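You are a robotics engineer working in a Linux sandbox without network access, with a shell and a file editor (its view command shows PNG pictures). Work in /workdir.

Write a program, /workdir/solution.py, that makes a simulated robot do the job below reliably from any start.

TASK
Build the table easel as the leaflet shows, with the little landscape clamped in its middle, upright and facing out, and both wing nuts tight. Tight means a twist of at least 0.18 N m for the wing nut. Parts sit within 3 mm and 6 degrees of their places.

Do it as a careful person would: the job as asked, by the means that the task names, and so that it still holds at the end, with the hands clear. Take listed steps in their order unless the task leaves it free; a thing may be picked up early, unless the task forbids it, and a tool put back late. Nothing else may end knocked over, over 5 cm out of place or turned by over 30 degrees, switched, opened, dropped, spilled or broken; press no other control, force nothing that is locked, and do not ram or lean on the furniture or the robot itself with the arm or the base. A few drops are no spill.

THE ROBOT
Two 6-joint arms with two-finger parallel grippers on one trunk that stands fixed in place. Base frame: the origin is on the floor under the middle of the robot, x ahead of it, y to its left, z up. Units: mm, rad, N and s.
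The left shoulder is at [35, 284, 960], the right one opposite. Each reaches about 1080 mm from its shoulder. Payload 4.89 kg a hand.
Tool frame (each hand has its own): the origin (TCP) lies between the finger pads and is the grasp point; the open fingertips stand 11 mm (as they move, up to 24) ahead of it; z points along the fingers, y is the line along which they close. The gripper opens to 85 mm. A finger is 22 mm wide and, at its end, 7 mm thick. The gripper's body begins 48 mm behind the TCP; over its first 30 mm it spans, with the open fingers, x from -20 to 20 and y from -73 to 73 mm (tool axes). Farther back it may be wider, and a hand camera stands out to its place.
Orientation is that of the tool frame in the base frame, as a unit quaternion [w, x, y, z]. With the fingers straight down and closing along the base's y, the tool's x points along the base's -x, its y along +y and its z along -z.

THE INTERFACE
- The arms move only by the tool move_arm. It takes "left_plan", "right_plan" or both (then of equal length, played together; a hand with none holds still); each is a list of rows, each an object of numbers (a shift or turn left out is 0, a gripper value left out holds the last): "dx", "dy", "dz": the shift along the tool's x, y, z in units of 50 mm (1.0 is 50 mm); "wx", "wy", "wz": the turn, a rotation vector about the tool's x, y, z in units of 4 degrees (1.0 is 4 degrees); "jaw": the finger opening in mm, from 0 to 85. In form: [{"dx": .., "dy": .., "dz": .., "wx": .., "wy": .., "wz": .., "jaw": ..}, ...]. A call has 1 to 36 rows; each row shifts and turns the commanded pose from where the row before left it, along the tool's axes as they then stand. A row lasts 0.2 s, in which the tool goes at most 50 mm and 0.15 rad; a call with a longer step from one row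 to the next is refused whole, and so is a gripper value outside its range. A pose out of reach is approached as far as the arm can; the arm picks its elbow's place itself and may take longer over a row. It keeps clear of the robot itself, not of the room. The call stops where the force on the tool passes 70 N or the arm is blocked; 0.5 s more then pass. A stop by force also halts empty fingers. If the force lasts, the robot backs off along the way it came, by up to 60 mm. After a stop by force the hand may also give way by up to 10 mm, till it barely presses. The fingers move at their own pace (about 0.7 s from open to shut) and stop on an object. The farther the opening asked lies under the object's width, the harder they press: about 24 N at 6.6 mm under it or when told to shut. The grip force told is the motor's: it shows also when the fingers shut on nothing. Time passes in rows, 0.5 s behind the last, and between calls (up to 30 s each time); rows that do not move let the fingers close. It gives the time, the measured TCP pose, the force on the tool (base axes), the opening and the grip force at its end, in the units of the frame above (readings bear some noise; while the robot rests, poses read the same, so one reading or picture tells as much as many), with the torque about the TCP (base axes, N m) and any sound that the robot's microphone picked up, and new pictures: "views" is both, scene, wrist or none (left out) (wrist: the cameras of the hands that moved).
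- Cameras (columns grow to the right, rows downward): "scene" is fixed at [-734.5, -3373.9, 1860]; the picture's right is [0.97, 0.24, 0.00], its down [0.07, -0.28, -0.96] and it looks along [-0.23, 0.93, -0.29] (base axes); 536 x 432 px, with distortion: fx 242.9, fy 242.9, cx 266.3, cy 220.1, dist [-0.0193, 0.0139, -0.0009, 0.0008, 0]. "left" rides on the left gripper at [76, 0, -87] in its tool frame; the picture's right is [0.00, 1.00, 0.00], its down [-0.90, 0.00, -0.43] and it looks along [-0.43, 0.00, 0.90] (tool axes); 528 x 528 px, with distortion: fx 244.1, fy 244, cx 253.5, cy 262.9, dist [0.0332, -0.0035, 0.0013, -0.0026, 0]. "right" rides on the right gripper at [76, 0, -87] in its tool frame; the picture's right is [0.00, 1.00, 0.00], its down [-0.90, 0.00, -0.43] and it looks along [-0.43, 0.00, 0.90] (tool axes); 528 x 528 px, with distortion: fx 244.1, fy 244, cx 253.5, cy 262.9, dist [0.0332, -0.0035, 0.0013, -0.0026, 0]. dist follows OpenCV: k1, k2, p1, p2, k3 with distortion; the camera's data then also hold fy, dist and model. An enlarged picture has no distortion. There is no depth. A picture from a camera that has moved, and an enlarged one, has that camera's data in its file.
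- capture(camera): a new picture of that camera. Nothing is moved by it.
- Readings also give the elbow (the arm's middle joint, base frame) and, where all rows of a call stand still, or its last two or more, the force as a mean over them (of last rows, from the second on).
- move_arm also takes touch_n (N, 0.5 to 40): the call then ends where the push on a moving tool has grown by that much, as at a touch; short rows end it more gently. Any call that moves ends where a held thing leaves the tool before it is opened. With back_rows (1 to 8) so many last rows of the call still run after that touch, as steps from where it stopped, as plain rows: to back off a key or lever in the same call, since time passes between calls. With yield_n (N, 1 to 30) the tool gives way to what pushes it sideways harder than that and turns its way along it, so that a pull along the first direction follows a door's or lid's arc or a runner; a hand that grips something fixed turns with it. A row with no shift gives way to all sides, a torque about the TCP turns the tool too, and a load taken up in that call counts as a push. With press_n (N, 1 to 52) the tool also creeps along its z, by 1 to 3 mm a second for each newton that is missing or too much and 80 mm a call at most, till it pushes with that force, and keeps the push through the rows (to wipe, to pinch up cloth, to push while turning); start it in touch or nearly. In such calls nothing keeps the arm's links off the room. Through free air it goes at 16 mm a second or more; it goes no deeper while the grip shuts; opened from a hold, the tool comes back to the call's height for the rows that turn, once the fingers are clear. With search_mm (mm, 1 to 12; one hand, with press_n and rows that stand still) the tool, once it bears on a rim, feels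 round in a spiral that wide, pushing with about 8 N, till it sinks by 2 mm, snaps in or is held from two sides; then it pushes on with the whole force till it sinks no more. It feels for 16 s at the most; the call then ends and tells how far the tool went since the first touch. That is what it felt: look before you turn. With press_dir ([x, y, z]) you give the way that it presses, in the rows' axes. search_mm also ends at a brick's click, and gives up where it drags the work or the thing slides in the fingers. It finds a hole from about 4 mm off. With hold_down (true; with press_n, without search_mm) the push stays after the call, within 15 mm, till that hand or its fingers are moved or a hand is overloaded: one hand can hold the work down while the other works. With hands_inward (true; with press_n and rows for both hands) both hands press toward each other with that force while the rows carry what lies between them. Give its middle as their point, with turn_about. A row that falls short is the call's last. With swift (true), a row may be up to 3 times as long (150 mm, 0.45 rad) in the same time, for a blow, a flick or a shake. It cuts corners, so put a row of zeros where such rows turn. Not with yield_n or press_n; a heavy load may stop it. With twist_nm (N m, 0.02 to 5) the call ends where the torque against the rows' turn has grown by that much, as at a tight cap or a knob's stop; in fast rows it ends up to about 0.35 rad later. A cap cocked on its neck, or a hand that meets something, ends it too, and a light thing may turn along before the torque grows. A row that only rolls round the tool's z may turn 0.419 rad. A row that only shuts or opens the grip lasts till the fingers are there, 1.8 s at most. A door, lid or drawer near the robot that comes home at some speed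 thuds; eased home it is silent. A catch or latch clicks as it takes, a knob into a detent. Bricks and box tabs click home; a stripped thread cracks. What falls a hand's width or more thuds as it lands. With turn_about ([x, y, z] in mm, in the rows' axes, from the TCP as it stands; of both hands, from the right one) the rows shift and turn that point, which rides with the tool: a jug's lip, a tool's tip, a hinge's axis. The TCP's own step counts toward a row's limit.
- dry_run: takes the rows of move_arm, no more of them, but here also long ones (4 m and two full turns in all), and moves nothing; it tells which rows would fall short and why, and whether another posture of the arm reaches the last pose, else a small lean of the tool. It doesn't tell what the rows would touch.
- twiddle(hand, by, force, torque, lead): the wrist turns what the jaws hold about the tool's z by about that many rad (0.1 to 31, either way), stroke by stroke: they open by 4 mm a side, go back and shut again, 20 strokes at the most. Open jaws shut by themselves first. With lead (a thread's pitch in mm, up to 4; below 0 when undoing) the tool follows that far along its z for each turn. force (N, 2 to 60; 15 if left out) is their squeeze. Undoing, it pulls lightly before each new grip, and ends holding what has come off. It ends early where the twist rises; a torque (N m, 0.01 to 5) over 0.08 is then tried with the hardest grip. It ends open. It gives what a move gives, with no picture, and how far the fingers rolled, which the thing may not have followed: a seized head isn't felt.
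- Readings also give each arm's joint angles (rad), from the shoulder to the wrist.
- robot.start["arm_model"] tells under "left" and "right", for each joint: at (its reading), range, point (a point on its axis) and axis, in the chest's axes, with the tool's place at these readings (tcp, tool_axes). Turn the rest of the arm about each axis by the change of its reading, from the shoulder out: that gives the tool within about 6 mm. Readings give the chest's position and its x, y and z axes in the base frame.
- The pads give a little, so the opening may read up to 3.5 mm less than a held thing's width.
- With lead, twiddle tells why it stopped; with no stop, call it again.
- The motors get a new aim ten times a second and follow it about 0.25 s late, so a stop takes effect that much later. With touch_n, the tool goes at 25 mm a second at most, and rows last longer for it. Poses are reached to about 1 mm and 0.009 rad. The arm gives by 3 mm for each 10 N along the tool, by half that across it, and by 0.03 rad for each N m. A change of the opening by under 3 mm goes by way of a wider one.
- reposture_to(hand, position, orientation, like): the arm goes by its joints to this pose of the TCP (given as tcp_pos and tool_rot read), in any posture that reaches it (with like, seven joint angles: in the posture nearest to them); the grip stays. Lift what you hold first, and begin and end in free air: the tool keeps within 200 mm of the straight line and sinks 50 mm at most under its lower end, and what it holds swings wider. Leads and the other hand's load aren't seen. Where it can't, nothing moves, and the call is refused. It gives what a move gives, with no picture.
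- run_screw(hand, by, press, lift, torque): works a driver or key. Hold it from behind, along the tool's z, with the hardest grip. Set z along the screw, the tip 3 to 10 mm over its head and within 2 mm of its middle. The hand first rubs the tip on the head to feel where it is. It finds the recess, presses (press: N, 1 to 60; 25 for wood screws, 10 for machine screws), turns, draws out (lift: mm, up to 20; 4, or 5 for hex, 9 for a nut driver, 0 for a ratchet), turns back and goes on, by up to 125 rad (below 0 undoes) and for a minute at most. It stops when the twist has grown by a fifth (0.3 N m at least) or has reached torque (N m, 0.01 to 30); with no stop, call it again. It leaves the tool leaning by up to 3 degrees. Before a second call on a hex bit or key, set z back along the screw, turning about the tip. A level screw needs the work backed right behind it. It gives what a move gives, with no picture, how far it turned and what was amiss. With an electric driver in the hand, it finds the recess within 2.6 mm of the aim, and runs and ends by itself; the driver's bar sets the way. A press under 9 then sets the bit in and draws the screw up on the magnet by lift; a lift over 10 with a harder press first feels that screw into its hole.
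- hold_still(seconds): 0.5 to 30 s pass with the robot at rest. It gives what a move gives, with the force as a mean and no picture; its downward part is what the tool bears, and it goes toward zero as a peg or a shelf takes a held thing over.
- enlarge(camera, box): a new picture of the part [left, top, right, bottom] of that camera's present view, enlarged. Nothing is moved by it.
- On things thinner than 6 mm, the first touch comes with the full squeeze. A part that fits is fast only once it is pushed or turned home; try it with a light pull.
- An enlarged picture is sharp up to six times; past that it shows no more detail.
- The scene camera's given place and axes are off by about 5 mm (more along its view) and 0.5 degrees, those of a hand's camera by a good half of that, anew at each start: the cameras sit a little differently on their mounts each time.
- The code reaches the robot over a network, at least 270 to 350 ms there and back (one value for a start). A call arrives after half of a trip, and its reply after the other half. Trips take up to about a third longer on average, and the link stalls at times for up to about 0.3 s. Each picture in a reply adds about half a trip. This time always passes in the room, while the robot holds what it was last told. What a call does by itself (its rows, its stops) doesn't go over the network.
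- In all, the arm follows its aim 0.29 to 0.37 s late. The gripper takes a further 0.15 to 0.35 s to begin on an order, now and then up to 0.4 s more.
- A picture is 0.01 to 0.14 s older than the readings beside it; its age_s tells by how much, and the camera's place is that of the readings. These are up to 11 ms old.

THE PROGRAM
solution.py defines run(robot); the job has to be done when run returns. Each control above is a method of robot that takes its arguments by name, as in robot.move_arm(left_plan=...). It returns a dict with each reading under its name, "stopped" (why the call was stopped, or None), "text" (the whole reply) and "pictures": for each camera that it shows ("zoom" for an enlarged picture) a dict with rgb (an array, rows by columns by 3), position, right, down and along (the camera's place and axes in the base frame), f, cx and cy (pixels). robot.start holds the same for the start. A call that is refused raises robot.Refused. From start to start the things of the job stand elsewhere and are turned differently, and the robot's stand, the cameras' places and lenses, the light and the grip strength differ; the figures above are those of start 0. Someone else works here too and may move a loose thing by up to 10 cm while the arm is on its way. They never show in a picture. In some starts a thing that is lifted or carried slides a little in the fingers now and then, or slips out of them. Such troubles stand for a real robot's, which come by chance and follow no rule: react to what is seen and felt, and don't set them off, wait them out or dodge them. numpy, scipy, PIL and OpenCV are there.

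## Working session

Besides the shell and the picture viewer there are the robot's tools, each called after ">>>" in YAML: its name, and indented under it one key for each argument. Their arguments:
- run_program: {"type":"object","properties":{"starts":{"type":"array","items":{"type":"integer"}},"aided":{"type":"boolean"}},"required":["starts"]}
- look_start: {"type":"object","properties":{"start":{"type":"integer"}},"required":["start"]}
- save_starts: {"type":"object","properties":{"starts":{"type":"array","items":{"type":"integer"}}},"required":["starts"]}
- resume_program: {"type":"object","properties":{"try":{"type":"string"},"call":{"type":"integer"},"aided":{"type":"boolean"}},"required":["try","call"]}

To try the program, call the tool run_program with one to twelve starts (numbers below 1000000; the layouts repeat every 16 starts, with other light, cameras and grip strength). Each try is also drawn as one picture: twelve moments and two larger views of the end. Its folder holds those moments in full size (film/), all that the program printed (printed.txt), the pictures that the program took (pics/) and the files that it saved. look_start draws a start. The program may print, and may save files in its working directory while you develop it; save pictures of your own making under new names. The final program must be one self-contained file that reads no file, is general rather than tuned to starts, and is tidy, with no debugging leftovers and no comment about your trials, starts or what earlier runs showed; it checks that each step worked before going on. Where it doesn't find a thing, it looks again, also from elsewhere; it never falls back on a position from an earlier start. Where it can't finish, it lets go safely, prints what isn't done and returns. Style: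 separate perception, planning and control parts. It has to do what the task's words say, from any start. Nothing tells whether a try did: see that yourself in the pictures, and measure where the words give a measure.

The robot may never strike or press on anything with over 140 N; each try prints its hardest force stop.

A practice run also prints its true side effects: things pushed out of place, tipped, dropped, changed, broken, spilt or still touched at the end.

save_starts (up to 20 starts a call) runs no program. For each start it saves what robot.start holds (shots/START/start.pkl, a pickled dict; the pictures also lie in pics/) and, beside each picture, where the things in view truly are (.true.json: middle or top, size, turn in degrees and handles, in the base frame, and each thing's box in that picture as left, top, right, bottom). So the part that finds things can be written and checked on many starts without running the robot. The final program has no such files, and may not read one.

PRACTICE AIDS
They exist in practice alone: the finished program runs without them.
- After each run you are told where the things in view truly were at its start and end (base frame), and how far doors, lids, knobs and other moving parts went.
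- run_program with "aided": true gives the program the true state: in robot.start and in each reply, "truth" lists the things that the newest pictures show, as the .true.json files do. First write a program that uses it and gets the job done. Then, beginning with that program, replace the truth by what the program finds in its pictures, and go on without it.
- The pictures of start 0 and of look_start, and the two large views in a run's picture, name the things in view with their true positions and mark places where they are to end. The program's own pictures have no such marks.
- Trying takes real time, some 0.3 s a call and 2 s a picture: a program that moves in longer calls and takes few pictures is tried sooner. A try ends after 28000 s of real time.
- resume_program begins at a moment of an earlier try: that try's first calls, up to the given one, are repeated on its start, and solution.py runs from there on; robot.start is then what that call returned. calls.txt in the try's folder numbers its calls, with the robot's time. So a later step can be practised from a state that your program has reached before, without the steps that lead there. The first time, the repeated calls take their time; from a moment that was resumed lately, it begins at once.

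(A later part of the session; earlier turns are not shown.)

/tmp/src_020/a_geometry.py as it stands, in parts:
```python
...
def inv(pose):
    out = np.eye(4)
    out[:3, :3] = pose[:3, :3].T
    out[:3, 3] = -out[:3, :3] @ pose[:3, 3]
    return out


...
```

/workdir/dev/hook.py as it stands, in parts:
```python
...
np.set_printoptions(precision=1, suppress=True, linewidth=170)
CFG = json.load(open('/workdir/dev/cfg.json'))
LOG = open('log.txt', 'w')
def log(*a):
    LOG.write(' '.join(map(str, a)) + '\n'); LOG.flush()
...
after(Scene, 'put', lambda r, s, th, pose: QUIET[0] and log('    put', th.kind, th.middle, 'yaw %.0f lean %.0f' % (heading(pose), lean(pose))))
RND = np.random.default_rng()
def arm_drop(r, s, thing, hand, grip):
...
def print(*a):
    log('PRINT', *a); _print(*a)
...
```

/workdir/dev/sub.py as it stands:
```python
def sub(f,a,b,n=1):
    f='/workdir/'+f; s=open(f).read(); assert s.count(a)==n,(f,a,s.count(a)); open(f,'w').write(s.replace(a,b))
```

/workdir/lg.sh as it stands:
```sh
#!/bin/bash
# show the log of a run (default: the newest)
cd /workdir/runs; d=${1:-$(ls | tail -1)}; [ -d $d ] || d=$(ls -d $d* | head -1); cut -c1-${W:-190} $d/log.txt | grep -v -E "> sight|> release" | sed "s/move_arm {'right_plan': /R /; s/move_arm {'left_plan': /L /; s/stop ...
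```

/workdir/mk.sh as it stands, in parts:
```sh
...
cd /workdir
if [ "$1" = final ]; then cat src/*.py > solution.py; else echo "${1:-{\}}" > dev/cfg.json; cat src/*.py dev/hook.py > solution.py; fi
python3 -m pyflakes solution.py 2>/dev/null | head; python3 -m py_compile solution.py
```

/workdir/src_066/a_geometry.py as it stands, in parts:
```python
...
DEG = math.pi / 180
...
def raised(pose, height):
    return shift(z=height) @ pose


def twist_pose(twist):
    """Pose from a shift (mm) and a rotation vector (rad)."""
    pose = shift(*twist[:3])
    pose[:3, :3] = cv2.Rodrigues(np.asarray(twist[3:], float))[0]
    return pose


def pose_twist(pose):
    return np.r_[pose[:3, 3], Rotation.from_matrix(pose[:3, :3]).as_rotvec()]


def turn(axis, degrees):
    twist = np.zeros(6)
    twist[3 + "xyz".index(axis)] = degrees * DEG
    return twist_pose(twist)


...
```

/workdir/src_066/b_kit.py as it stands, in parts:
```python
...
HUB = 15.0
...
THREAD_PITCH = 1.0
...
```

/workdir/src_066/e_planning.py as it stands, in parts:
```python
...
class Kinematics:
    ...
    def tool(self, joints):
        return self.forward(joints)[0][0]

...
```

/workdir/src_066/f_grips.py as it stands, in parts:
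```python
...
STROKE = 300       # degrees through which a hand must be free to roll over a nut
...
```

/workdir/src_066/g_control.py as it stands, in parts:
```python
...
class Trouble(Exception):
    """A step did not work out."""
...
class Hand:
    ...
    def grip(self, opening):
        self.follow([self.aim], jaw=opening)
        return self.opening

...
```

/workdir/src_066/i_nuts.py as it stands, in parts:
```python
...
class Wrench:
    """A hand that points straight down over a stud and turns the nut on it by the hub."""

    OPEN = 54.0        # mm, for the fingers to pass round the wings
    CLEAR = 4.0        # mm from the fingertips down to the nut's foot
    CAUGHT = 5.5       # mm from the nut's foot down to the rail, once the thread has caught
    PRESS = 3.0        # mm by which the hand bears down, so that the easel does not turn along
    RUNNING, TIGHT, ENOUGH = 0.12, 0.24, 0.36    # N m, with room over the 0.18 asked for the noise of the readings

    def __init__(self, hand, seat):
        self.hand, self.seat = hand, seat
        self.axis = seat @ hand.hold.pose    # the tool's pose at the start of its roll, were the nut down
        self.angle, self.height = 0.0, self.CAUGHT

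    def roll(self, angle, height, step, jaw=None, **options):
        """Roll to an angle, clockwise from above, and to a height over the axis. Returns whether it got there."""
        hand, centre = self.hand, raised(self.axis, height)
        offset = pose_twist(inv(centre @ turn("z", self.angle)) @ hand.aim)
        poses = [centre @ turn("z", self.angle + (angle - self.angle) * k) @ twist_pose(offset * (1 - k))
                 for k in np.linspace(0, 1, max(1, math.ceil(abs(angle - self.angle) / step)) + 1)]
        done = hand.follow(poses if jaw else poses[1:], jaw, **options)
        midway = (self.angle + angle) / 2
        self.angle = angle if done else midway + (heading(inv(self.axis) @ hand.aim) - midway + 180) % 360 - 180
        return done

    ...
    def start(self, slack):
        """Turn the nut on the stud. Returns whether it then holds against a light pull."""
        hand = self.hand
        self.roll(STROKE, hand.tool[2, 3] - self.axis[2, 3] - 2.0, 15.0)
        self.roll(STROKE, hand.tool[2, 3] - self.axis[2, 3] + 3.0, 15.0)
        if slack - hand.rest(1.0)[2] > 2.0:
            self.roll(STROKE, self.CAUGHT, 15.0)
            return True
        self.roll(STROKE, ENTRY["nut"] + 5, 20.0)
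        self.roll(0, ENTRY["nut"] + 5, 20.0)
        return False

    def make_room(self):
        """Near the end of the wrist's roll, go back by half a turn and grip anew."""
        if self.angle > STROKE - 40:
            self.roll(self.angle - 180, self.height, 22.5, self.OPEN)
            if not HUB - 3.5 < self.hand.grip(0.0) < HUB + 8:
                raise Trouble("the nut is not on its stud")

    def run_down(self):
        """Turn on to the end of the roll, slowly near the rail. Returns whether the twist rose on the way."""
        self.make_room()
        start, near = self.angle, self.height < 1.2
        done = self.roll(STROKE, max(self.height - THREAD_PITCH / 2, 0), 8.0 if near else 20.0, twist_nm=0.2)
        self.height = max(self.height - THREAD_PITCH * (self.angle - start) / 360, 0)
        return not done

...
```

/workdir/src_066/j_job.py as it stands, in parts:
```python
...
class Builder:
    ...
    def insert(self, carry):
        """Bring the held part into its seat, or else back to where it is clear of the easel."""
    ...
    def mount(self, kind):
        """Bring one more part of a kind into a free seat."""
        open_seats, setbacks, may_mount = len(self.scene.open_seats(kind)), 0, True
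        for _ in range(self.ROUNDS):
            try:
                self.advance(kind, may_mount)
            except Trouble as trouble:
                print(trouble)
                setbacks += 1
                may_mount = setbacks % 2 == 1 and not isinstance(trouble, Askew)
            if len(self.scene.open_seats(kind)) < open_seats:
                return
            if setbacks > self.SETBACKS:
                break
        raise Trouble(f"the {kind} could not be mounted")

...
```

```bash
cd /workdir && sed -n 296,420p /tmp/l296.txt | cut -c1-150
```

```text
 #158 t434 hold_still {seconds: 1.0} tcp [522.8 -564.1 1016.2] F [0.3 0.3 -4. ] T [4. 6. -2.] gap 14.6 
 #159 t435 R 1} tcp [522.9 -564.2 1014.6] F [-0.8 0.1 -2.8] T [4. 3. -1.] gap 14.6 
> fasten
 #160 t438 R 9} [54.0] tcp [519.1 -561.8 1018.8] F [0.6 -1. -0.1] T [-2. -2. -1.] gap 54.2 
 #161 t440 R 1} [0.0] tcp [519.2 -561.9 1019. ] F [-0.3 -0.7 0.4] T [0. -4. -2.] gap 14.6 
 #162 t443 R 9, twist_nm: 0.2} tcp [521.1 -561. 1018.3] F [0.4 0.6 2.9] T [0. -1. 1.] gap 14.6 
 #163 t446 R 9} [54.0] tcp [519.5 -562.4 1015.5] F [-0.3 -0.6 0.1] T [1. 0. 1.] gap 54.0 
 #164 t448 R 1} [0.0] tcp [519.6 -562.4 1015.3] F [0.6 0. -0.6] T [0. -1. -1.] gap 15.0 
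 #165 t451 R 9, twist_nm: 0.2} tcp [520.8 -560.7 1016.1] F [-0.1 0.3 -2.9] T [3. -1. 1.] gap 15.0 
 #166 t454 R 9} [54.0] tcp [519.6 -561.7 1016.2] F [-0.2 0.3 -0.5] T [-1. 2. -2.] gap 54.0 
 #167 t456 R 1} [0.0] tcp [519.7 -561.7 1016.3] F [0.7 -0.2 -0.2] T [1. 6. -1.] gap 14.9 
 #168 t459 R 9, twist_nm: 0.2} tcp [521.3 -562.6 1016. ] F [-0.2 0.1 0. ] T [2. 3. 3.] gap 14.9 
 #169 t464 R 9} [54.0] tcp [520.5 -561.3 1015.7] F [0.4 -0.1 -0.1] T [-4. -2. 1.] gap 54.1 
 #170 t465 R 1} [0.0] tcp [520.5 -561.3 1015.7] F [0.4 -1. -0.2] T [-1. 0. 4.] gap 14.6 
 #171 t468 R 9, twist_nm: 0.2} tcp [520.4 -562.5 1015.5] F [0.4 0.4 -1.8] T [5. 0. 3.] gap 14.1 
 #172 t472 R 9} [54.0] tcp [520.7 -561.4 1016.4] F [0.4 0.5 0.4] T [2. 1. 0.] gap 53.7 
 #173 t474 R 1} [0.0] tcp [520.7 -561.5 1016.5] F [0. -0.8 0.7] T [-1. 3. -2.] gap 13.9 
 #174 t477 R 9, twist_nm: 0.2} tcp [520.3 -561.6 1016. ] F [0.9 0.3 2.2] T [0. -1. 6.] gap 13.9 
 #175 t480 R 9} [54.0] tcp [519.9 -561.4 1013.7] F [0.6 0.1 -0.5] T [-1. 0. 1.] gap 53.8 
 #176 t482 R 1} [0.0] tcp [519.9 -561.5 1013.7] F [0.9 -1. 0.2] T [1. -2. -1.] gap 13.9 
 #177 t485 R 9, twist_nm: 0.2} tcp [520.8 -562.4 1013.2] F [0. -0.4 0. ] T [-5. 3. 3.] gap 13.9 
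 #178 t488 R 9} [54.0] tcp [520.2 -561. 1015. ] F [0. 0.8 -0.3] T [-1. 0. -1.] gap 55.0 
 #179 t490 R 1} [0.0] tcp [520.2 -561.1 1015.1] F [0. 1.3 -0.4] T [1. 3. 2.] gap 14.0 
 #180 t493 R 9, twist_nm: 0.2} tcp [519.9 -562.6 1014.4] F [0.9 0.3 0.1] T [4. 3. 0.] gap 14.0 
 #181 t496 R 9} [54.0] tcp [520.1 -561.6 1013.8] F [0. -0.1 0.1] T [-3. -2. -1.] gap 53.9 
 #182 t498 R 1} [0.0] tcp [520.3 -561.7 1013.8] F [-0.5 -0.6 0.1] T [1. -1. 2.] gap 14.1 
 #183 t501 R 9, twist_nm: 0.2} tcp [521.1 -561.5 1013.6] F [-0.8 -0.4 -0.2] T [2. -1. 5.] gap 14.1 
 #184 t504 R 9} [54.0] tcp [520.1 -562.4 1013.7] F [0.8 1. -0.3] T [-1. -1. -1.] gap 54.1 
 #185 t506 R 1} [0.0] tcp [520.2 -562.3 1013.4] F [0.3 0.6 0.8] T [2. -3. -1.] gap 14.2 
 #186 t509 R 9, twist_nm: 0.2} tcp [520.4 -561.5 1012.9] F [-0.2 0.3 3. ] T [4. 4. 5.] gap 14.2 
 #187 t512 R 9} [54.0] tcp [521.3 -561.1 1012.2] F [0.4 0.1 1.3] T [-2. 3. -2.] gap 54.5 
 #188 t514 R 1} [0.0] tcp [521.3 -561.1 1012.2] F [-0.3 -0.3 0. ] T [-5. -3. -1.] gap 14.0 
 #189 t520 R 23, twist_nm: 0.2} tcp [519.4 -562. 1011.7] F [-0.7 -0.1 0.1] T [9. -2. 1.] gap 14.0 
 #190 t523 R 9} [54.0] tcp [521. -561.1 1013.9] F [0.1 0.7 0. ] T [-2. 1. 0.] gap 53.9 
 #191 t525 R 1} [0.0] tcp [521.1 -561.2 1013.8] F [-0.5 -0.7 0.2] T [-3. -3. -2.] gap 14.3 
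 #192 t529 R 23, twist_nm: 0.2} tcp [520.4 -562.7 1013.3] F [-0.4 -1.3 0.5] T [0. -1. -2.] gap 14.3 row14: TWIST 
 #193 t530 R 2} tcp [520.7 -562.5 1013.1] F [-0.6 -3.5 7.5] T [-12. 3. 22.] gap 14.4 
 #194 t532 R 2} tcp [520.1 -562.5 1013. ] F [0.2 -2.6 8.4] T [-13. -1. 25.] gap 14.4 
 #195 t533 R 2} tcp [520.6 -562.5 1012.9] F [-1.1 -3. 8.6] T [-15. 7. 27.] gap 14.4 
 #196 t535 R 2} tcp [520.8 -562.5 1012.8] F [-2.4 -3. 11.4] T [-15. 8. 44.] gap 15.0 
 TWIST 0.35 height 0.2
 #197 t537 R 1} [54.0] tcp [520.7 -562.5 1012.8] F [0.8 0.1 -0.8] T [2. -1. 1.] gap 53.8 
 #198 t539 R 6} tcp [520.9 -561. 1052.7] F [0.2 0.5 -0.3] T [1. 1. 1.] gap 53.8 
STATE 198
> mount nut
< next_carry cpu 0 nut right cost 0.5 slant 0 open 31.0 lean 0 
> approach nut
 #199 t543 R 17} tcp [315. -816.6 788.5] F [0. -0.1 -0.4] T [2. -1. 0.] gap 53.8 
 #200 t545 R 1} [31.0] tcp [315.2 -816.5 788.6] F [-0.5 -0.3 -0.4] T [-1. 3. 1.] gap 30.8 
 EXTRA {4.99 times; it has an f, cx and cy of its own: }
 fit nut moved [-0.6 0.3 0. 0. 0. 1.4] agree 0.91 vs truth [-0.1 -0.8 -0.5] yaw 0.1 tilt 0.0/0
> grasp nut
 #202 t546 R 1} tcp [315. -818.5 781.2] F [0.4 -0.2 0.1] T [-1. -1. -1.] gap 30.8 
 #203 t549 R 9, touch_n: 5.0} tcp [315.7 -822.8 744. ] F [0.6 -0.6 -0.3] T [0. 2. 2.] gap 30.8 
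 #204 t551 R 1} [0.0] tcp [315.6 -822.8 744.5] F [-0.2 1. 1.2] T [3. 0. -7.] gap 14.9 
 #205 t553 R 5} tcp [315.7 -823.4 784.8] F [0.5 -0.5 -0.2] T [3. 0. -3.] gap 14.9 
> insert
 #206 t561 R 36} tcp [503.1 -671.1 1010.1] F [0.3 -1.3 -0.6] T [2. 5. -3.] gap 14.9 
 #207 t569 R 33} tcp [524.8 -450.2 1053.8] F [0.1 0.1 0.9] T [1. 5. 2.] gap 14.9 
 EXTRA {2.89 times; it has an f, cx and cy of its own: }
 fit nut moved [-0.3 0.4 0.3 0. -0.1 0.2] agree 0.93 vs truth [0.6 0.2 -0.9] yaw -0.2 tilt 0.2/1
 fit base moved [0.3 -0. -0. 0. 0. -0.4] agree 0.89 vs truth [0.5 -0.6 -0.6] yaw 0.2 tilt 0.0/0
 fit rail moved [0.1 1. -0. 0. -0. -0.6] agree 0.75 vs truth [0.9 -0. -1. ] yaw -0.4 tilt 0.1/0
 fit rail moved [0.4 0.8 -0. 0. -0. -0.6] agree 0.78 vs truth [0.9 0. -1. ] yaw -0.4 tilt 0.3/0
 fit stud moved [-0.6 -0. 0. 0. 0. -0. ] agree 0.62
 #210 t572 R 4} tcp [524. -453.3 1020.3] F [0.6 0.1 0.3] T [-1. 5. -1.] gap 14.9 
 #211 t574 hold_still {seconds: 1.0} tcp [524. -453.3 1020.3] F [-0.5 -1.2 -1.1] T [2. 0. 2.] gap 14.9 
 #212 t575 R 1} tcp [524. -453.3 1020.3] F [-0.4 -0.1 -0.3] T [0. 0. 1.] gap 14.9 
 #213 t577 R 10, touch_n: 2.0} tcp [523.7 -453.3 1017.1] F [-0.3 0.1 -0.4] T [-1. 3. 1.] gap 14.9 row7: TOUCH 
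 #214 t582 R 20} tcp [523.2 -452.2 1015.2] F [0.8 1.2 -0.1] T [2. 1. 3.] gap 14.9 
 #215 t583 R 1} tcp [524.8 -452.7 1016.2] F [-0.6 -1.3 -5.2] T [1. 6. -1.] gap 14.9 
 #216 t585 hold_still {seconds: 1.0} tcp [524.9 -452.6 1016.4] F [-0.2 -1.8 -5.4] T [-4. 4. 2.] gap 14.9 
 #217 t586 R 1} tcp [525. -451.8 1015.1] F [-0.8 -1.4 -2.1] T [-5. -1. 1.] gap 14.9 
> fasten
 #218 t589 R 9} [54.0] tcp [525.1 -452.3 1016.9] F [-0.4 0.4 -0.7] T [-3. -3. -1.] gap 53.8 
 #219 t591 R 1} [0.0] tcp [525.1 -452.3 1016.9] F [-0.6 -0.1 1.2] T [2. 2. -1.] gap 14.7 
 #220 t595 R 9, twist_nm: 0.2} tcp [524.7 -453.2 1016.5] F [0.2 0.2 0.4] T [-6. 1. 0.] gap 14.7 
 #221 t598 R 9} [54.0] tcp [524.1 -452.3 1018.9] F [-0.9 0.6 0.2] T [-4. 0. -1.] gap 54.0 
 #222 t601 R 1} [0.0] tcp [524.2 -452.3 1018.7] F [-0.1 0.1 3.3] T [2. 1. -4.] gap 14.6 
 #223 t604 R 9, twist_nm: 0.2} tcp [526.3 -452.3 1017.9] F [-1.3 0.7 7.1] T [0. 2. 1.] gap 14.6 
 #224 t608 R 9} [54.0] tcp [525.7 -452.8 1014.8] F [0.6 -0.8 -0.8] T [2. 5. 1.] gap 53.9 
 #225 t609 R 1} [0.0] tcp [525.9 -452.6 1015. ] F [0.3 -0.3 -0.3] T [-1. 1. -3.] gap 14.5 
 #226 t613 R 9, twist_nm: 0.2} tcp [524.6 -453.5 1014.9] F [-0.2 -1.1 -3.2] T [3. 0. 2.] gap 14.5 
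 #227 t617 R 9} [54.0] tcp [525. -452.5 1015.7] F [0.5 -0.6 0.3] T [0. 0. 0.] gap 54.1 
 #228 t619 R 1} [0.0] tcp [525. -452.6 1015.8] F [-0.3 -0.3 -0.4] T [2. -1. -1.] gap 14.7 
 #229 t622 R 9, twist_nm: 0.2} tcp [524.4 -452.3 1015.2] F [-0.6 -0.1 0.6] T [1. -1. 2.] gap 14.7 
 #230 t626 R 9} [54.0] tcp [525. -452.6 1015.2] F [-0.4 -0.3 -0.2] T [1. -2. 4.] gap 53.7 
 #231 t628 R 1} [0.0] tcp [525.1 -452.5 1015.2] F [-0.5 -0.5 0.2] T [1. -4. -3.] gap 15.0 
 #232 t631 R 9, twist_nm: 0.2} tcp [525.2 -453. 1015.1] F [-0.6 -0.3 -0.4] T [-2. 3. 4.] gap 15.0 
 #233 t635 R 9} [54.0] tcp [524.5 -452.8 1015.5] F [-0.2 0.1 -1.1] T [1. 1. -1.] gap 53.9 
 #234 t637 R 1} [0.0] tcp [524.5 -452.7 1015.5] F [-0.1 0.7 -0.6] T [0. 1. 0.] gap 15.0 
 #235 t640 R 9, twist_nm: 0.2} tcp [524.5 -452.7 1015. ] F [0.3 0.8 -0.2] T [0. -1. -2.] gap 15.0 
 #236 t644 R 9} [54.0] tcp [525.8 -451.3 1014.5] F [-1.1 1.3 0.8] T [-1. -1. 1.] gap 54.0 
 #237 t645 R 1} [0.0] tcp [525.8 -451.5 1014.5] F [0. -1.3 -0.3] T [-4. 0. 1.] gap 14.7 
 #238 t648 R 9, twist_nm: 0.2} tcp [523.9 -453.2 1014. ] F [0.1 -0.2 3.3] T [0. 0. 3.] gap 14.7 
 #239 t651 R 9} [54.0] tcp [524.6 -454. 1012.6] F [0.1 0.4 -0.1] T [0. -2. 1.] gap 54.0 
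 #240 t653 R 1} [0.0] tcp [524.8 -453.8 1012.7] F [-0.3 -0.1 0.7] T [-1. 0. 0.] gap 14.7 
 #241 t656 R 9, twist_nm: 0.2} tcp [525.3 -451.5 1012.5] F [-0.8 -1. -2. ] T [-2. -3. 7.] gap 14.1 
 #242 t659 R 9} [54.0] tcp [524.3 -453. 1015. ] F [0.7 0. 0.7] T [0. 0. -2.] gap 54.8 
 #243 t661 R 1} [0.0] tcp [524.3 -452.9 1015.1] F [-0.2 -0.2 0.3] T [-1. 0. -2.] gap 14.0 
 #244 t664 R 9, twist_nm: 0.2} tcp [525.4 -452. 1014.4] F [-0.6 -1.6 4.4] T [-13. 3. 5.] gap 14.0 
 #245 t667 R 9} [54.0] tcp [525.1 -451. 1013. ] F [0.2 -0.1 -0.7] T [2. 0. -3.] gap 54.0 
 #246 t669 R 1} [0.0] tcp [525. -451.4 1012.7] F [0. -0.9 -0.7] T [0. -1. 0.] gap 14.1 
 #247 t676 R 23, twist_nm: 0.2} tcp [524.2 -453.9 1012.3] F [-0.1 -1. -1.6] T [-1. -4. 1.] gap 14.1 
 #248 t679 R 9} [54.0] tcp [524.7 -452.1 1013.9] F [0.4 -0.2 0.4] T [-5. 1. 1.] gap 54.2 
 #249 t682 R 1} [0.0] tcp [524.8 -452.5 1013.9] F [-0.9 -0.1 2.1] T [-2. 2. 1.] gap 13.8 
 #250 t687 R 23, twist_nm: 0.2} tcp [526.1 -452.3 1013.6] F [-1.4 -0.3 4.5] T [2. 4. 5.] gap 13.8 
 #251 t691 R 9} [54.0] tcp [525.8 -451.5 1010.1] F [0.5 0.1 -0.2] T [2. 0. -1.] gap 53.5 
 #252 t693 R 1} [0.0] tcp [525.7 -451.8 1010. ] F [-1.4 -2. 0.4] T [-6. -2. 0.] gap 13.9 
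 #253 t700 R 23, twist_nm: 0.2} tcp [524.9 -452.5 1011.2] F [-0.7 -0.2 -2.8] T [-1. -1. 11.] gap 13.9 
 #254 t703 R 9} [54.0] tcp [526. -453.9 1014.3] F [-0.1 1.1 0. ] T [0. 0. -1.] gap 53.6 
 #255 t705 R 1} [0.0] tcp [526.2 -453.5 1014.4] F [0.7 2. 0.9] T [4. -3. 10.] gap 14.0 
 #256 t706 R 23, twist_nm: 0.2} tcp [525.5 -453.4 1014.2] F [0.3 -1.5 0.4] T [-5. -1. -16.] gap 14.0 row3: TWIST 
 #257 t708 R 2} tcp [524.9 -452.7 1013.8] F [0.2 -1.4 11.4] T [-5. 7. 20.] gap 14.0 
 #258 t709 R 2} tcp [525.1 -452.9 1012.6] F [2.7 0. 10.2] T [1. 7. 37.] gap 14.6 
 TWIST 0.29 height 0.0
 #259 t711 R 1} [54.0] tcp [525.3 -453. 1012.7] F [0.5 0. -0.2] T [-1. -3. -2.] gap 53.7 
 #260 t713 R 6} tcp [525.1 -451.4 1055.2] F [0.3 0.1 -0.5] T [0. 1. 0.] gap 53.7 
> put_away
> put_away
> let_go
> park
 #261 t717 R 14} tcp [349.8 -425.9 1396.1] F [0.9 -0.6 0.3] T [-2. 1. 0.] gap 53.7 
PRINT The easel is built.
STATE 261
```

```bash
cd /workdir && grep -n -A12 "^def between\|^def through\|^def fingertip_reach" src/*.py | cut -c1-160; grep -n "STROKE =\|THREAD_PITCH =\|HUB =" src/*.py; grep -h "TWIST .* height" runs/06[3-6]*/log.txt | awk '{print $4}' | sort -n | uniq -c | tr '\n' ';'; echo; grep -h "TWIST .* height" runs/06[3-6]*/log.txt | awk '{print $2}' | sort -n | uniq -c | tr '\n' ';'
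```

```text
src/c_vision.py:7:def fingertip_reach(opening):
src/c_vision.py-8-    """How far the fingertips stand ahead of the TCP; they swing forward as they shut."""
src/c_vision.py-9-    swing = math.asin(opening / 114.3 - 0.087)
src/c_vision.py-10-    return 11.0 + 53.5 * (math.cos(swing) - math.cos(41 * DEG))
src/c_vision.py-11-
src/c_vision.py-12-
src/c_vision.py-13-def gripper_shape(opening):
src/c_vision.py-14-    """What of the gripper can come between its own camera and the work, in the tool frame."""
src/c_vision.py-15-    shape = Shape()
src/c_vision.py-16-    tip, pad = fingertip_reach(opening), opening / 2
src/c_vision.py-17-    shape.solid(box_corners((-20, 20), (-36, 36), (-100, -54)))
src/c_vision.py-18-    for side in (-1, 1):
src/c_vision.py-19-        shape.solid(np.vstack([box_corners((-11, 11), (side * pad, side * (pad + 7)), (tip,)),
--
src/e_planning.py:135:def between(a, b, step, angle):
src/e_planning.py-136-    """Poses from a to b, both included, at most a step (mm) and an angle (degrees) apart."""
src/e_planning.py-137-    twist = pose_twist(inv(a) @ b)
src/e_planning.py-138-    count = max(1, math.ceil(np.linalg.norm(twist[:3]) / step), math.ceil(np.linalg.norm(twist[3:]) / DEG / angle))
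src/e_planning.py-139-    return [a @ twist_pose(twist * k / count) for k in range(count + 1)]
src/e_planning.py-140-
src/e_planning.py-141-
src/e_planning.py:142:def through(poses, step, angle):
src/e_planning.py-143-    """Poses along straight moves through these poses."""
src/e_planning.py-144-    return poses[:1] + [pose for a, b in zip(poses, poses[1:]) for pose in between(a, b, step, angle)[1:]]
src/e_planning.py-145-
src/e_planning.py-146-
src/e_planning.py-147-class Planner:
src/e_planning.py-148-    """Clearances and routes for one arm, among the things of the scene and the other arm."""
src/e_planning.py-149-
src/e_planning.py-150-    STAND = Solid(box_corners((-140, 160), (-530, 530), (745, 797)))
src/e_planning.py-151-    MAST = chain((-40, 0, 820), (-40, 0, 1560), 12, 60)
src/e_planning.py-152-    MARGIN = 22.0
src/e_planning.py-153-    FOLDED = (-0.2, 1.6, 1.4, math.pi / 2)
src/e_planning.py-154-    PARKED = np.array([-0.5, -0.3, 1.1, 0.8, math.pi / 2, 0.0])
src/b_kit.py:20:HUB = 15.0
src/b_kit.py:22:THREAD_PITCH = 1.0
src/f_grips.py:29:STROKE = 300       # degrees through which a hand must be free to roll over a nut
      2 0.0;     14 0.2;      5 0.3;
      1 0.29;      1 0.31;      2 0.33;      5 0.34;      3 0.35;      2 0.36;      4 0.38;      1 0.39;      2 0.41;
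```

```bash
cd /workdir && cat > /tmp/p.py <<'EOF'
import sys; sys.path.insert(0,'/workdir/dev')
from sub import sub
f='src/i_nuts.py'
sub(f,'''    PRESS = 3.0        # mm by which the hand bears down, so that the easel does not turn along
''','''    PRESS = 3.0        # mm by which the hand bears down near the rail, so that the easel does not turn along
''')
sub(f,'''    def roll(self, angle, height, step, jaw=None, **options):''','''    def roll(self, angle, height, step=8.0, jaw=None, **options):''')
sub(f,'''        poses = [centre @ turn("z", self.angle + (angle - self.angle) * k) @ twist_pose(offset * (1 - k))
                 for k in np.linspace(0, 1, max(1, math.ceil(abs(angle - self.angle) / step)) + 1)]
''','''        rows = math.ceil(abs(angle - self.angle) / step + np.linalg.norm(offset[3:]) / (8 * DEG))
        poses = [centre @ turn("z", self.angle + (angle - self.angle) * k) @ twist_pose(offset * (1 - k))
                 for k in np.linspace(0, 1, max(rows, 1) + 1)]
''')
sub(f,'''        self.roll(STROKE, hand.tool[2, 3] - self.axis[2, 3] + 3.0, 15.0)
''','''        self.roll(STROKE, hand.tool[2, 3] - self.axis[2, 3] + 3.0)
''')
sub(f,'''            self.roll(STROKE, self.CAUGHT, 15.0)
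''','''            self.roll(STROKE, self.CAUGHT)
''')
sub(f,'''        if self.angle > STROKE - 40:
            self.roll(self.angle - 180, self.height, 22.5, self.OPEN)
            if not HUB - 3.5 < self.hand.grip(0.0) < HUB + 8:
                raise Trouble("the nut is not on its stud")
''','''        if self.angle <= STROKE - 40:
            return
        self.roll(self.angle - 180, self.height, 22.5, self.OPEN)
        for deeper in (0.0, 1.0, 2.0):
            self.roll(self.angle, self.height - deeper)
            if HUB - 3.5 < self.hand.grip(0.0) < HUB + 8:
                return
            self.hand.grip(self.OPEN)
        raise Trouble("the nut is not on its stud")
''')
sub(f,'''        start, near = self.angle, self.height < 1.2
        done = self.roll(STROKE, max(self.height - THREAD_PITCH / 2, 0), 8.0 if near else 20.0, twist_nm=0.2)
''','''        start, end = self.angle, max(self.height - THREAD_PITCH / 2, 0)
        if self.height < 1.2:
            self.roll(start, self.height - self.PRESS)
            done = self.roll(STROKE, end - self.PRESS, twist_nm=0.2)
        else:
            done = self.roll(STROKE, end, 22.5, twist_nm=0.2)
''')
sub('src/j_job.py','''            except Trouble as trouble:
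                print(trouble)
                setbacks += 1''','''            except (Trouble, self.rig.robot.Refused) as trouble:
                print(trouble)
                setbacks += 1''')
sub('dev/hook.py','''RND = np.random''','''_roll = Wrench.roll
def roll(self, angle, height, *a, **k):
    off = pose_twist(inv(raised(self.axis, height) @ turn("z", self.angle)) @ self.hand.aim)
    if abs(off[5]) > 4 * DEG: log('   ROLLOFF %.1f' % (off[5] / DEG))
    return _roll(self, angle, height, *a, **k)
Wrench.roll = roll
RND = np.random''')
EOF
python3 /tmp/p.py && ls runs/066_start290/*.pkl runs/066_start296/*.pkl && ./mk.sh '{"state":"/workdir/runs/066_start291/state_222.pkl"}' && python3 dev/smoke.py
```

```text
runs/066_start290/state_117.pkl
runs/066_start290/state_136.pkl
runs/066_start290/state_153.pkl
runs/066_start290/state_170.pkl
runs/066_start290/state_29.pkl
runs/066_start290/state_387.pkl
runs/066_start290/state_48.pkl
runs/066_start290/state_82.pkl
runs/066_start296/state_104.pkl
runs/066_start296/state_122.pkl
runs/066_start296/state_140.pkl
runs/066_start296/state_198.pkl
runs/066_start296/state_261.pkl
runs/066_start296/state_30.pkl
runs/066_start296/state_48.pkl
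runs/066_start296/state_65.pkl
runs/066_start296/state_84.pkl
the right arm was short of its aim
stub
stub
stub
stub
stub
the nut could not be mounted
stub
Not done: 1 x nut not mounted
calls 225 cpu 3 real 2
```

>>> resume_program:
  try: "066_start291"
  call: 222
  aided: true

```text
start 291: the program ran to its end; ended at 789 s after 73 calls; force stops 0; side effects: none; picture: runs/067_start291/film.png
truly, at the start (base frame, mm): easel base middle [541.0, -512.0, 741.0], turned 94.0 degrees; easel upright middle [406.0, -341.0, 727.0], turned -90.0 degrees; easel upright middle [364.0, -264.0, 727.0], turned -87.0 degrees; dark easel ledge middle [341.0, -492.0, 735.0], turned -100.0 degrees; little landscape middle [547.0, -777.0, 791.0], turned -72.0 degrees; pale easel clamp middle [437.0, -741.0, 732.0], turned -93.0 degrees; head rail middle [311.0, -695.0, 727.0], turned 86.0 degrees; wing nut middle [248.0, -798.0, 729.0], turned 80.0 degrees; wing nut middle [371.0, -705.0, 729.0], turned 122.0 degrees; brass thumb nut middle [289.0, -936.0, 735.0], turned -90.0 degrees; brass thumb nut middle [289.0, -883.0, 735.0], turned -90.0 degrees; fibre washer middle [289.0, -988.0, 739.0], turned -90.0 degrees; orange oil study middle [386.0, -978.0, 776.0], turned -90.0 degrees; fittings board middle [289.0, -963.0, 728.0], turned -90.0 degrees; fibre washer middle [289.0, -1038.0, 739.0], turned -90.0 degrees; green oil study middle [422.0, -978.0, 776.0], turned -90.0 degrees
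truly, at the end (base frame, mm): easel base middle [539.0, -513.0, 741.0], turned 93.0 degrees; easel upright middle [536.0, -458.0, 859.0], turned -87.0 degrees; easel upright middle [542.0, -567.0, 859.0], turned 93.0 degrees; dark easel ledge middle [530.0, -514.0, 797.0], turned -87.0 degrees; little landscape middle [519.0, -514.0, 863.0], turned -87.0 degrees; pale easel clamp middle [528.0, -513.0, 933.0], turned -87.0 degrees; head rail middle [538.0, -513.0, 978.0], turned -87.0 degrees; wing nut middle [541.0, -567.0, 994.0], turned -84.0 degrees; wing nut middle [535.0, -459.0, 994.0], turned -90.0 degrees
The easel is built.
calls 295 cpu 2 real 95
```

```bash
cd /workdir; ./lg.sh 067_start291 | sed -n 20,100p | cut -c1-130
```

```text
 fit base moved [0.7 -3.2 -0. 0. 0. -1.7] agree 0.90 vs truth [0.7 0.9 0.6] yaw 0.5 tilt 0.0/0
 fit rail moved [-0.7 0.5 0. 0. -0. -0. ] agree 0.81 vs truth [-0.2 0.2 0.3] yaw 0.4 tilt 0.2/0
 fit rail moved [-0.5 -0.9 0.1 0. -0. -0.5] agree 0.82 vs truth [0.3 0.2 0.3] yaw -0.1 tilt 0.3/0
 fit stud moved [0.2 0.2 -0. 0. 0. 0. ] agree 0.68
 #234 t642 R 4} tcp [543.3 -568.3 1023.3] F [0.3 -0.3 -0.4] T [2. 2. -1.] gap 14.4 
 #235 t643 hold_still {seconds: 1.0} tcp [543.3 -568.3 1023.3] F [0.7 -0.1 0.4] T [-2. 0. -3.] gap 14.4 
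 #236 t644 R 1} tcp [543.2 -568.2 1022.1] F [0.5 -0.9 -0.3] T [-1. -1. 1.] gap 14.4 
 #237 t647 R 10, touch_n: 2.0} tcp [543.1 -568.1 1017.3] F [-0.2 0.5 0.1] T [0. 0. 1.] gap 14.4 row7: TOUCH 
 #238 t652 R 21} tcp [542.6 -568.2 1016.4] F [0. 1.1 3.3] T [-1. 1. 0.] gap 14.4 
 #239 t653 R 1} tcp [542.4 -567.9 1016.8] F [-0.9 0.7 -6.7] T [-5. 0. -1.] gap 14.4 
 #240 t655 hold_still {seconds: 1.0} tcp [542.6 -568. 1017.4] F [0.4 1.3 -5.7] T [-7. 1. -2.] gap 14.4 
 #241 t656 R 1} tcp [543.6 -569. 1016.5] F [-0.1 0.2 -1.1] T [2. 9. 1.] gap 14.4 
> fasten
 #242 t660 R 10} [54.0] tcp [538.9 -566. 1018.5] F [0.2 -0.4 -0.8] T [3. 1. 1.] gap 53.9 
 #243 t661 R 1} tcp [540.8 -565.1 1018.6] F [0.1 -0.7 0.3] T [0. -2. 3.] gap 53.9 
 #244 t663 R 1} [0.0] tcp [540.8 -565.2 1018.6] F [-0.1 0. -0.4] T [1. -2. 3.] gap 14.8 
 #245 t666 R 9, twist_nm: 0.2} tcp [540.8 -565.2 1018. ] F [0.2 -0.7 2.9] T [1. -5. 3.] gap 14.8 
 #246 t670 R 10} [54.0] tcp [540.2 -565.9 1016.4] F [-0.1 0.1 0.9] T [1. -2. 0.] gap 53.9 
 #247 t671 R 1} tcp [540. -565.8 1018.1] F [-1.3 0.2 0.1] T [3. -2. 0.] gap 53.9 
 #248 t673 R 1} [0.0] tcp [540. -565.9 1018.1] F [0. -0.3 -0.3] T [2. -1. 2.] gap 14.9 
 #249 t676 R 9, twist_nm: 0.2} tcp [539.6 -565.7 1017.8] F [1.9 -0.8 -0.2] T [3. -7. 3.] gap 14.9 
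 #250 t680 R 10} [54.0] tcp [540.5 -566. 1017.5] F [0.2 1. -0.4] T [-3. -1. 0.] gap 54.2 
 #251 t681 R 1} tcp [540.5 -566. 1017.6] F [0.2 -0.1 0.6] T [0. 0. -1.] gap 54.2 
 #252 t683 R 1} [0.0] tcp [540.5 -566.1 1017.6] F [0.5 0.2 0. ] T [-2. 4. -2.] gap 14.7 
 #253 t685 R 9, twist_nm: 0.2} tcp [540.8 -566.3 1017.2] F [0.5 -1.1 0.8] T [-1. 1. 5.] gap 14.7 
 #254 t689 R 10} [54.0] tcp [541.2 -564.3 1017.1] F [-0.9 -0.6 0.3] T [-1. 2. 1.] gap 54.1 
 #255 t690 R 1} tcp [540.3 -565.5 1016.9] F [-0.8 0.3 1.2] T [-2. -1. 0.] gap 54.1 
 #256 t692 R 1} [0.0] tcp [540.3 -565.6 1016.9] F [0.2 -0.5 0.4] T [2. 1. -1.] gap 14.7 
 #257 t696 R 9, twist_nm: 0.2} tcp [540.1 -566.2 1016.7] F [1. 0.9 -0.2] T [2. -4. 1.] gap 14.7 
 #258 t700 R 10} [54.0] tcp [540.2 -565.7 1017.8] F [0.3 0.2 0.5] T [0. -4. 1.] gap 54.0 
 #259 t702 R 1} tcp [540.2 -565.4 1015.8] F [-0.3 0. -0.2] T [0. -2. 1.] gap 54.0 
 #260 t704 R 1} [0.0] tcp [540.2 -565.6 1015.9] F [0.5 0.1 1. ] T [5. 1. 0.] gap 14.6 
 #261 t707 R 9, twist_nm: 0.2} tcp [539.9 -566.6 1015.5] F [1.1 -0.2 0.7] T [1. -1. 3.] gap 14.6 
 #262 t711 R 10} [54.0] tcp [540.5 -565.3 1016.8] F [-0.2 -0.4 -0.1] T [-1. 1. -2.] gap 54.1 
 #263 t712 R 1} tcp [540.5 -565.3 1016.9] F [0.5 0.1 -0.6] T [2. 1. 0.] gap 54.1 
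 #264 t714 R 1} [0.0] tcp [540.6 -565.8 1016.8] F [0.3 -0.2 0.6] T [1. 1. 3.] gap 14.8 
 #265 t717 R 9, twist_nm: 0.2} tcp [540.9 -566.2 1015.9] F [0.2 -0.9 1. ] T [-4. 0. 2.] gap 14.8 
 #266 t720 R 10} [54.0] tcp [540. -564.9 1015. ] F [0.3 0. 1. ] T [-2. 0. -2.] gap 54.2 
 #267 t721 R 1} tcp [539.9 -565.7 1015. ] F [0.4 0.2 0.7] T [-1. -2. -1.] gap 54.2 
 #268 t723 R 1} [0.0] tcp [540.4 -565.9 1015. ] F [0.4 0.4 0.1] T [0. 4. 2.] gap 14.6 
 #269 t726 R 9, twist_nm: 0.2} tcp [541.6 -566.9 1014.8] F [0.4 0.5 0.6] T [2. 0. 2.] gap 14.6 
 #270 t730 R 10} [54.0] tcp [539.5 -566. 1016. ] F [-0.6 0.6 -0.2] T [-2. 1. 1.] gap 53.6 
 #271 t732 R 1} tcp [540.5 -566. 1015.7] F [-0.2 0.8 0.1] T [-2. 1. 2.] gap 53.6 
 #272 t734 R 1} [0.0] tcp [540.5 -566.1 1015.1] F [0.2 -0.8 1. ] T [1. -1. -3.] gap 14.9 
 #273 t736 R 9, twist_nm: 0.2} tcp [540.8 -565.6 1014.8] F [0.3 -0.3 -0.3] T [-3. 4. 3.] gap 14.2 
 #274 t740 R 10} [54.0] tcp [540.7 -565.2 1014.7] F [-0.8 -0.1 0.6] T [-1. 3. 1.] gap 53.8 
 #275 t741 R 1} tcp [540.6 -565.3 1014.6] F [1. -0.8 0.8] T [0. -3. 2.] gap 53.8 
 #276 t743 R 1} [0.0] tcp [540.6 -565.4 1014.7] F [0.1 -0.9 0.5] T [1. 1. 4.] gap 14.1 
 #277 t746 R 9, twist_nm: 0.2} tcp [539.1 -566.5 1014.2] F [0.7 0.1 3.4] T [5. 1. 4.] gap 14.1 
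 #278 t749 R 9} [54.0] tcp [539.6 -566.5 1013.9] F [-0.3 -0.4 0.6] T [-1. -1. 1.] gap 54.4 
 #279 t750 R 1} tcp [540.1 -566.6 1013.7] F [0.1 0.3 0.3] T [2. 0. -2.] gap 54.4 
 #280 t752 R 1} [0.0] tcp [540.1 -566.7 1013.6] F [-0.3 0.9 0.8] T [3. 1. 3.] gap 13.8 
 #281 t754 R 1} tcp [540.2 -565.9 1013.6] F [-1.2 -1. 5.8] T [-3. 9. -3.] gap 13.8 
 #282 t759 R 23, twist_nm: 0.2} tcp [540.9 -565.8 1012.9] F [0.4 -1.1 6.4] T [7. 1. 3.] gap 13.8 
 #283 t763 R 9} [54.0] tcp [540.3 -565. 1014.2] F [0.6 -0.1 -0.4] T [1. 0. -1.] gap 54.3 
 #284 t764 R 1} tcp [539.9 -567.2 1012.5] F [0.5 0. 0. ] T [0. 0. 5.] gap 54.3 
 #285 t766 R 1} [0.0] tcp [539.9 -567. 1012.5] F [-0.4 0.4 0.7] T [0. -4. 0.] gap 14.3 
 #286 t768 R 1} tcp [540.1 -566.3 1012.7] F [-0.2 0. 4.3] T [1. 8. -1.] gap 14.3 
 #287 t771 R 23, twist_nm: 0.2} tcp [541.3 -565.9 1012.3] F [1.6 -0.2 -0.2] T [-1. -3. -17.] gap 14.3 row12: TWIST 
 #288 t773 R 3} tcp [540.8 -566.4 1012.2] F [1.3 -0.4 5.1] T [-6. 3. 22.] gap 14.3 
 #289 t774 R 2} tcp [540.3 -566.5 1012.4] F [0.1 -2.7 5. ] T [-1. 4. 29.] gap 14.3 
 #290 t776 R 2} tcp [540.4 -566.5 1012.4] F [0.6 -2.2 4.6] T [0. 3. 33.] gap 14.3 
 #291 t777 R 2} tcp [540.5 -566.9 1012.3] F [1.2 -0.1 4.1] T [-1. -15. 35.] gap 14.3 
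 #292 t779 R 3} tcp [540.8 -566.8 1012.3] F [0.3 0.3 4.4] T [-1. -11. 40.] gap 14.3 
 TWIST 0.38 height 0.3
 #293 t782 R 1} [54.0] tcp [540.9 -566.7 1012.3] F [0.6 0. -0.3] T [5. -2. 1.] gap 53.9 
 #294 t784 R 6} tcp [539.8 -566.8 1055.4] F [0.1 -0.5 -0.6] T [-2. -2. 2.] gap 53.9 
> put_away
> put_away
> let_go
> park
 #295 t788 R 16} tcp [348.8 -425.3 1397.2] F [-0.3 -0.4 -0.1] T [1. 2. -2.] gap 53.9 
PRINT The easel is built.
STATE 295
PRINT calls 295 cpu 2 real 95
```

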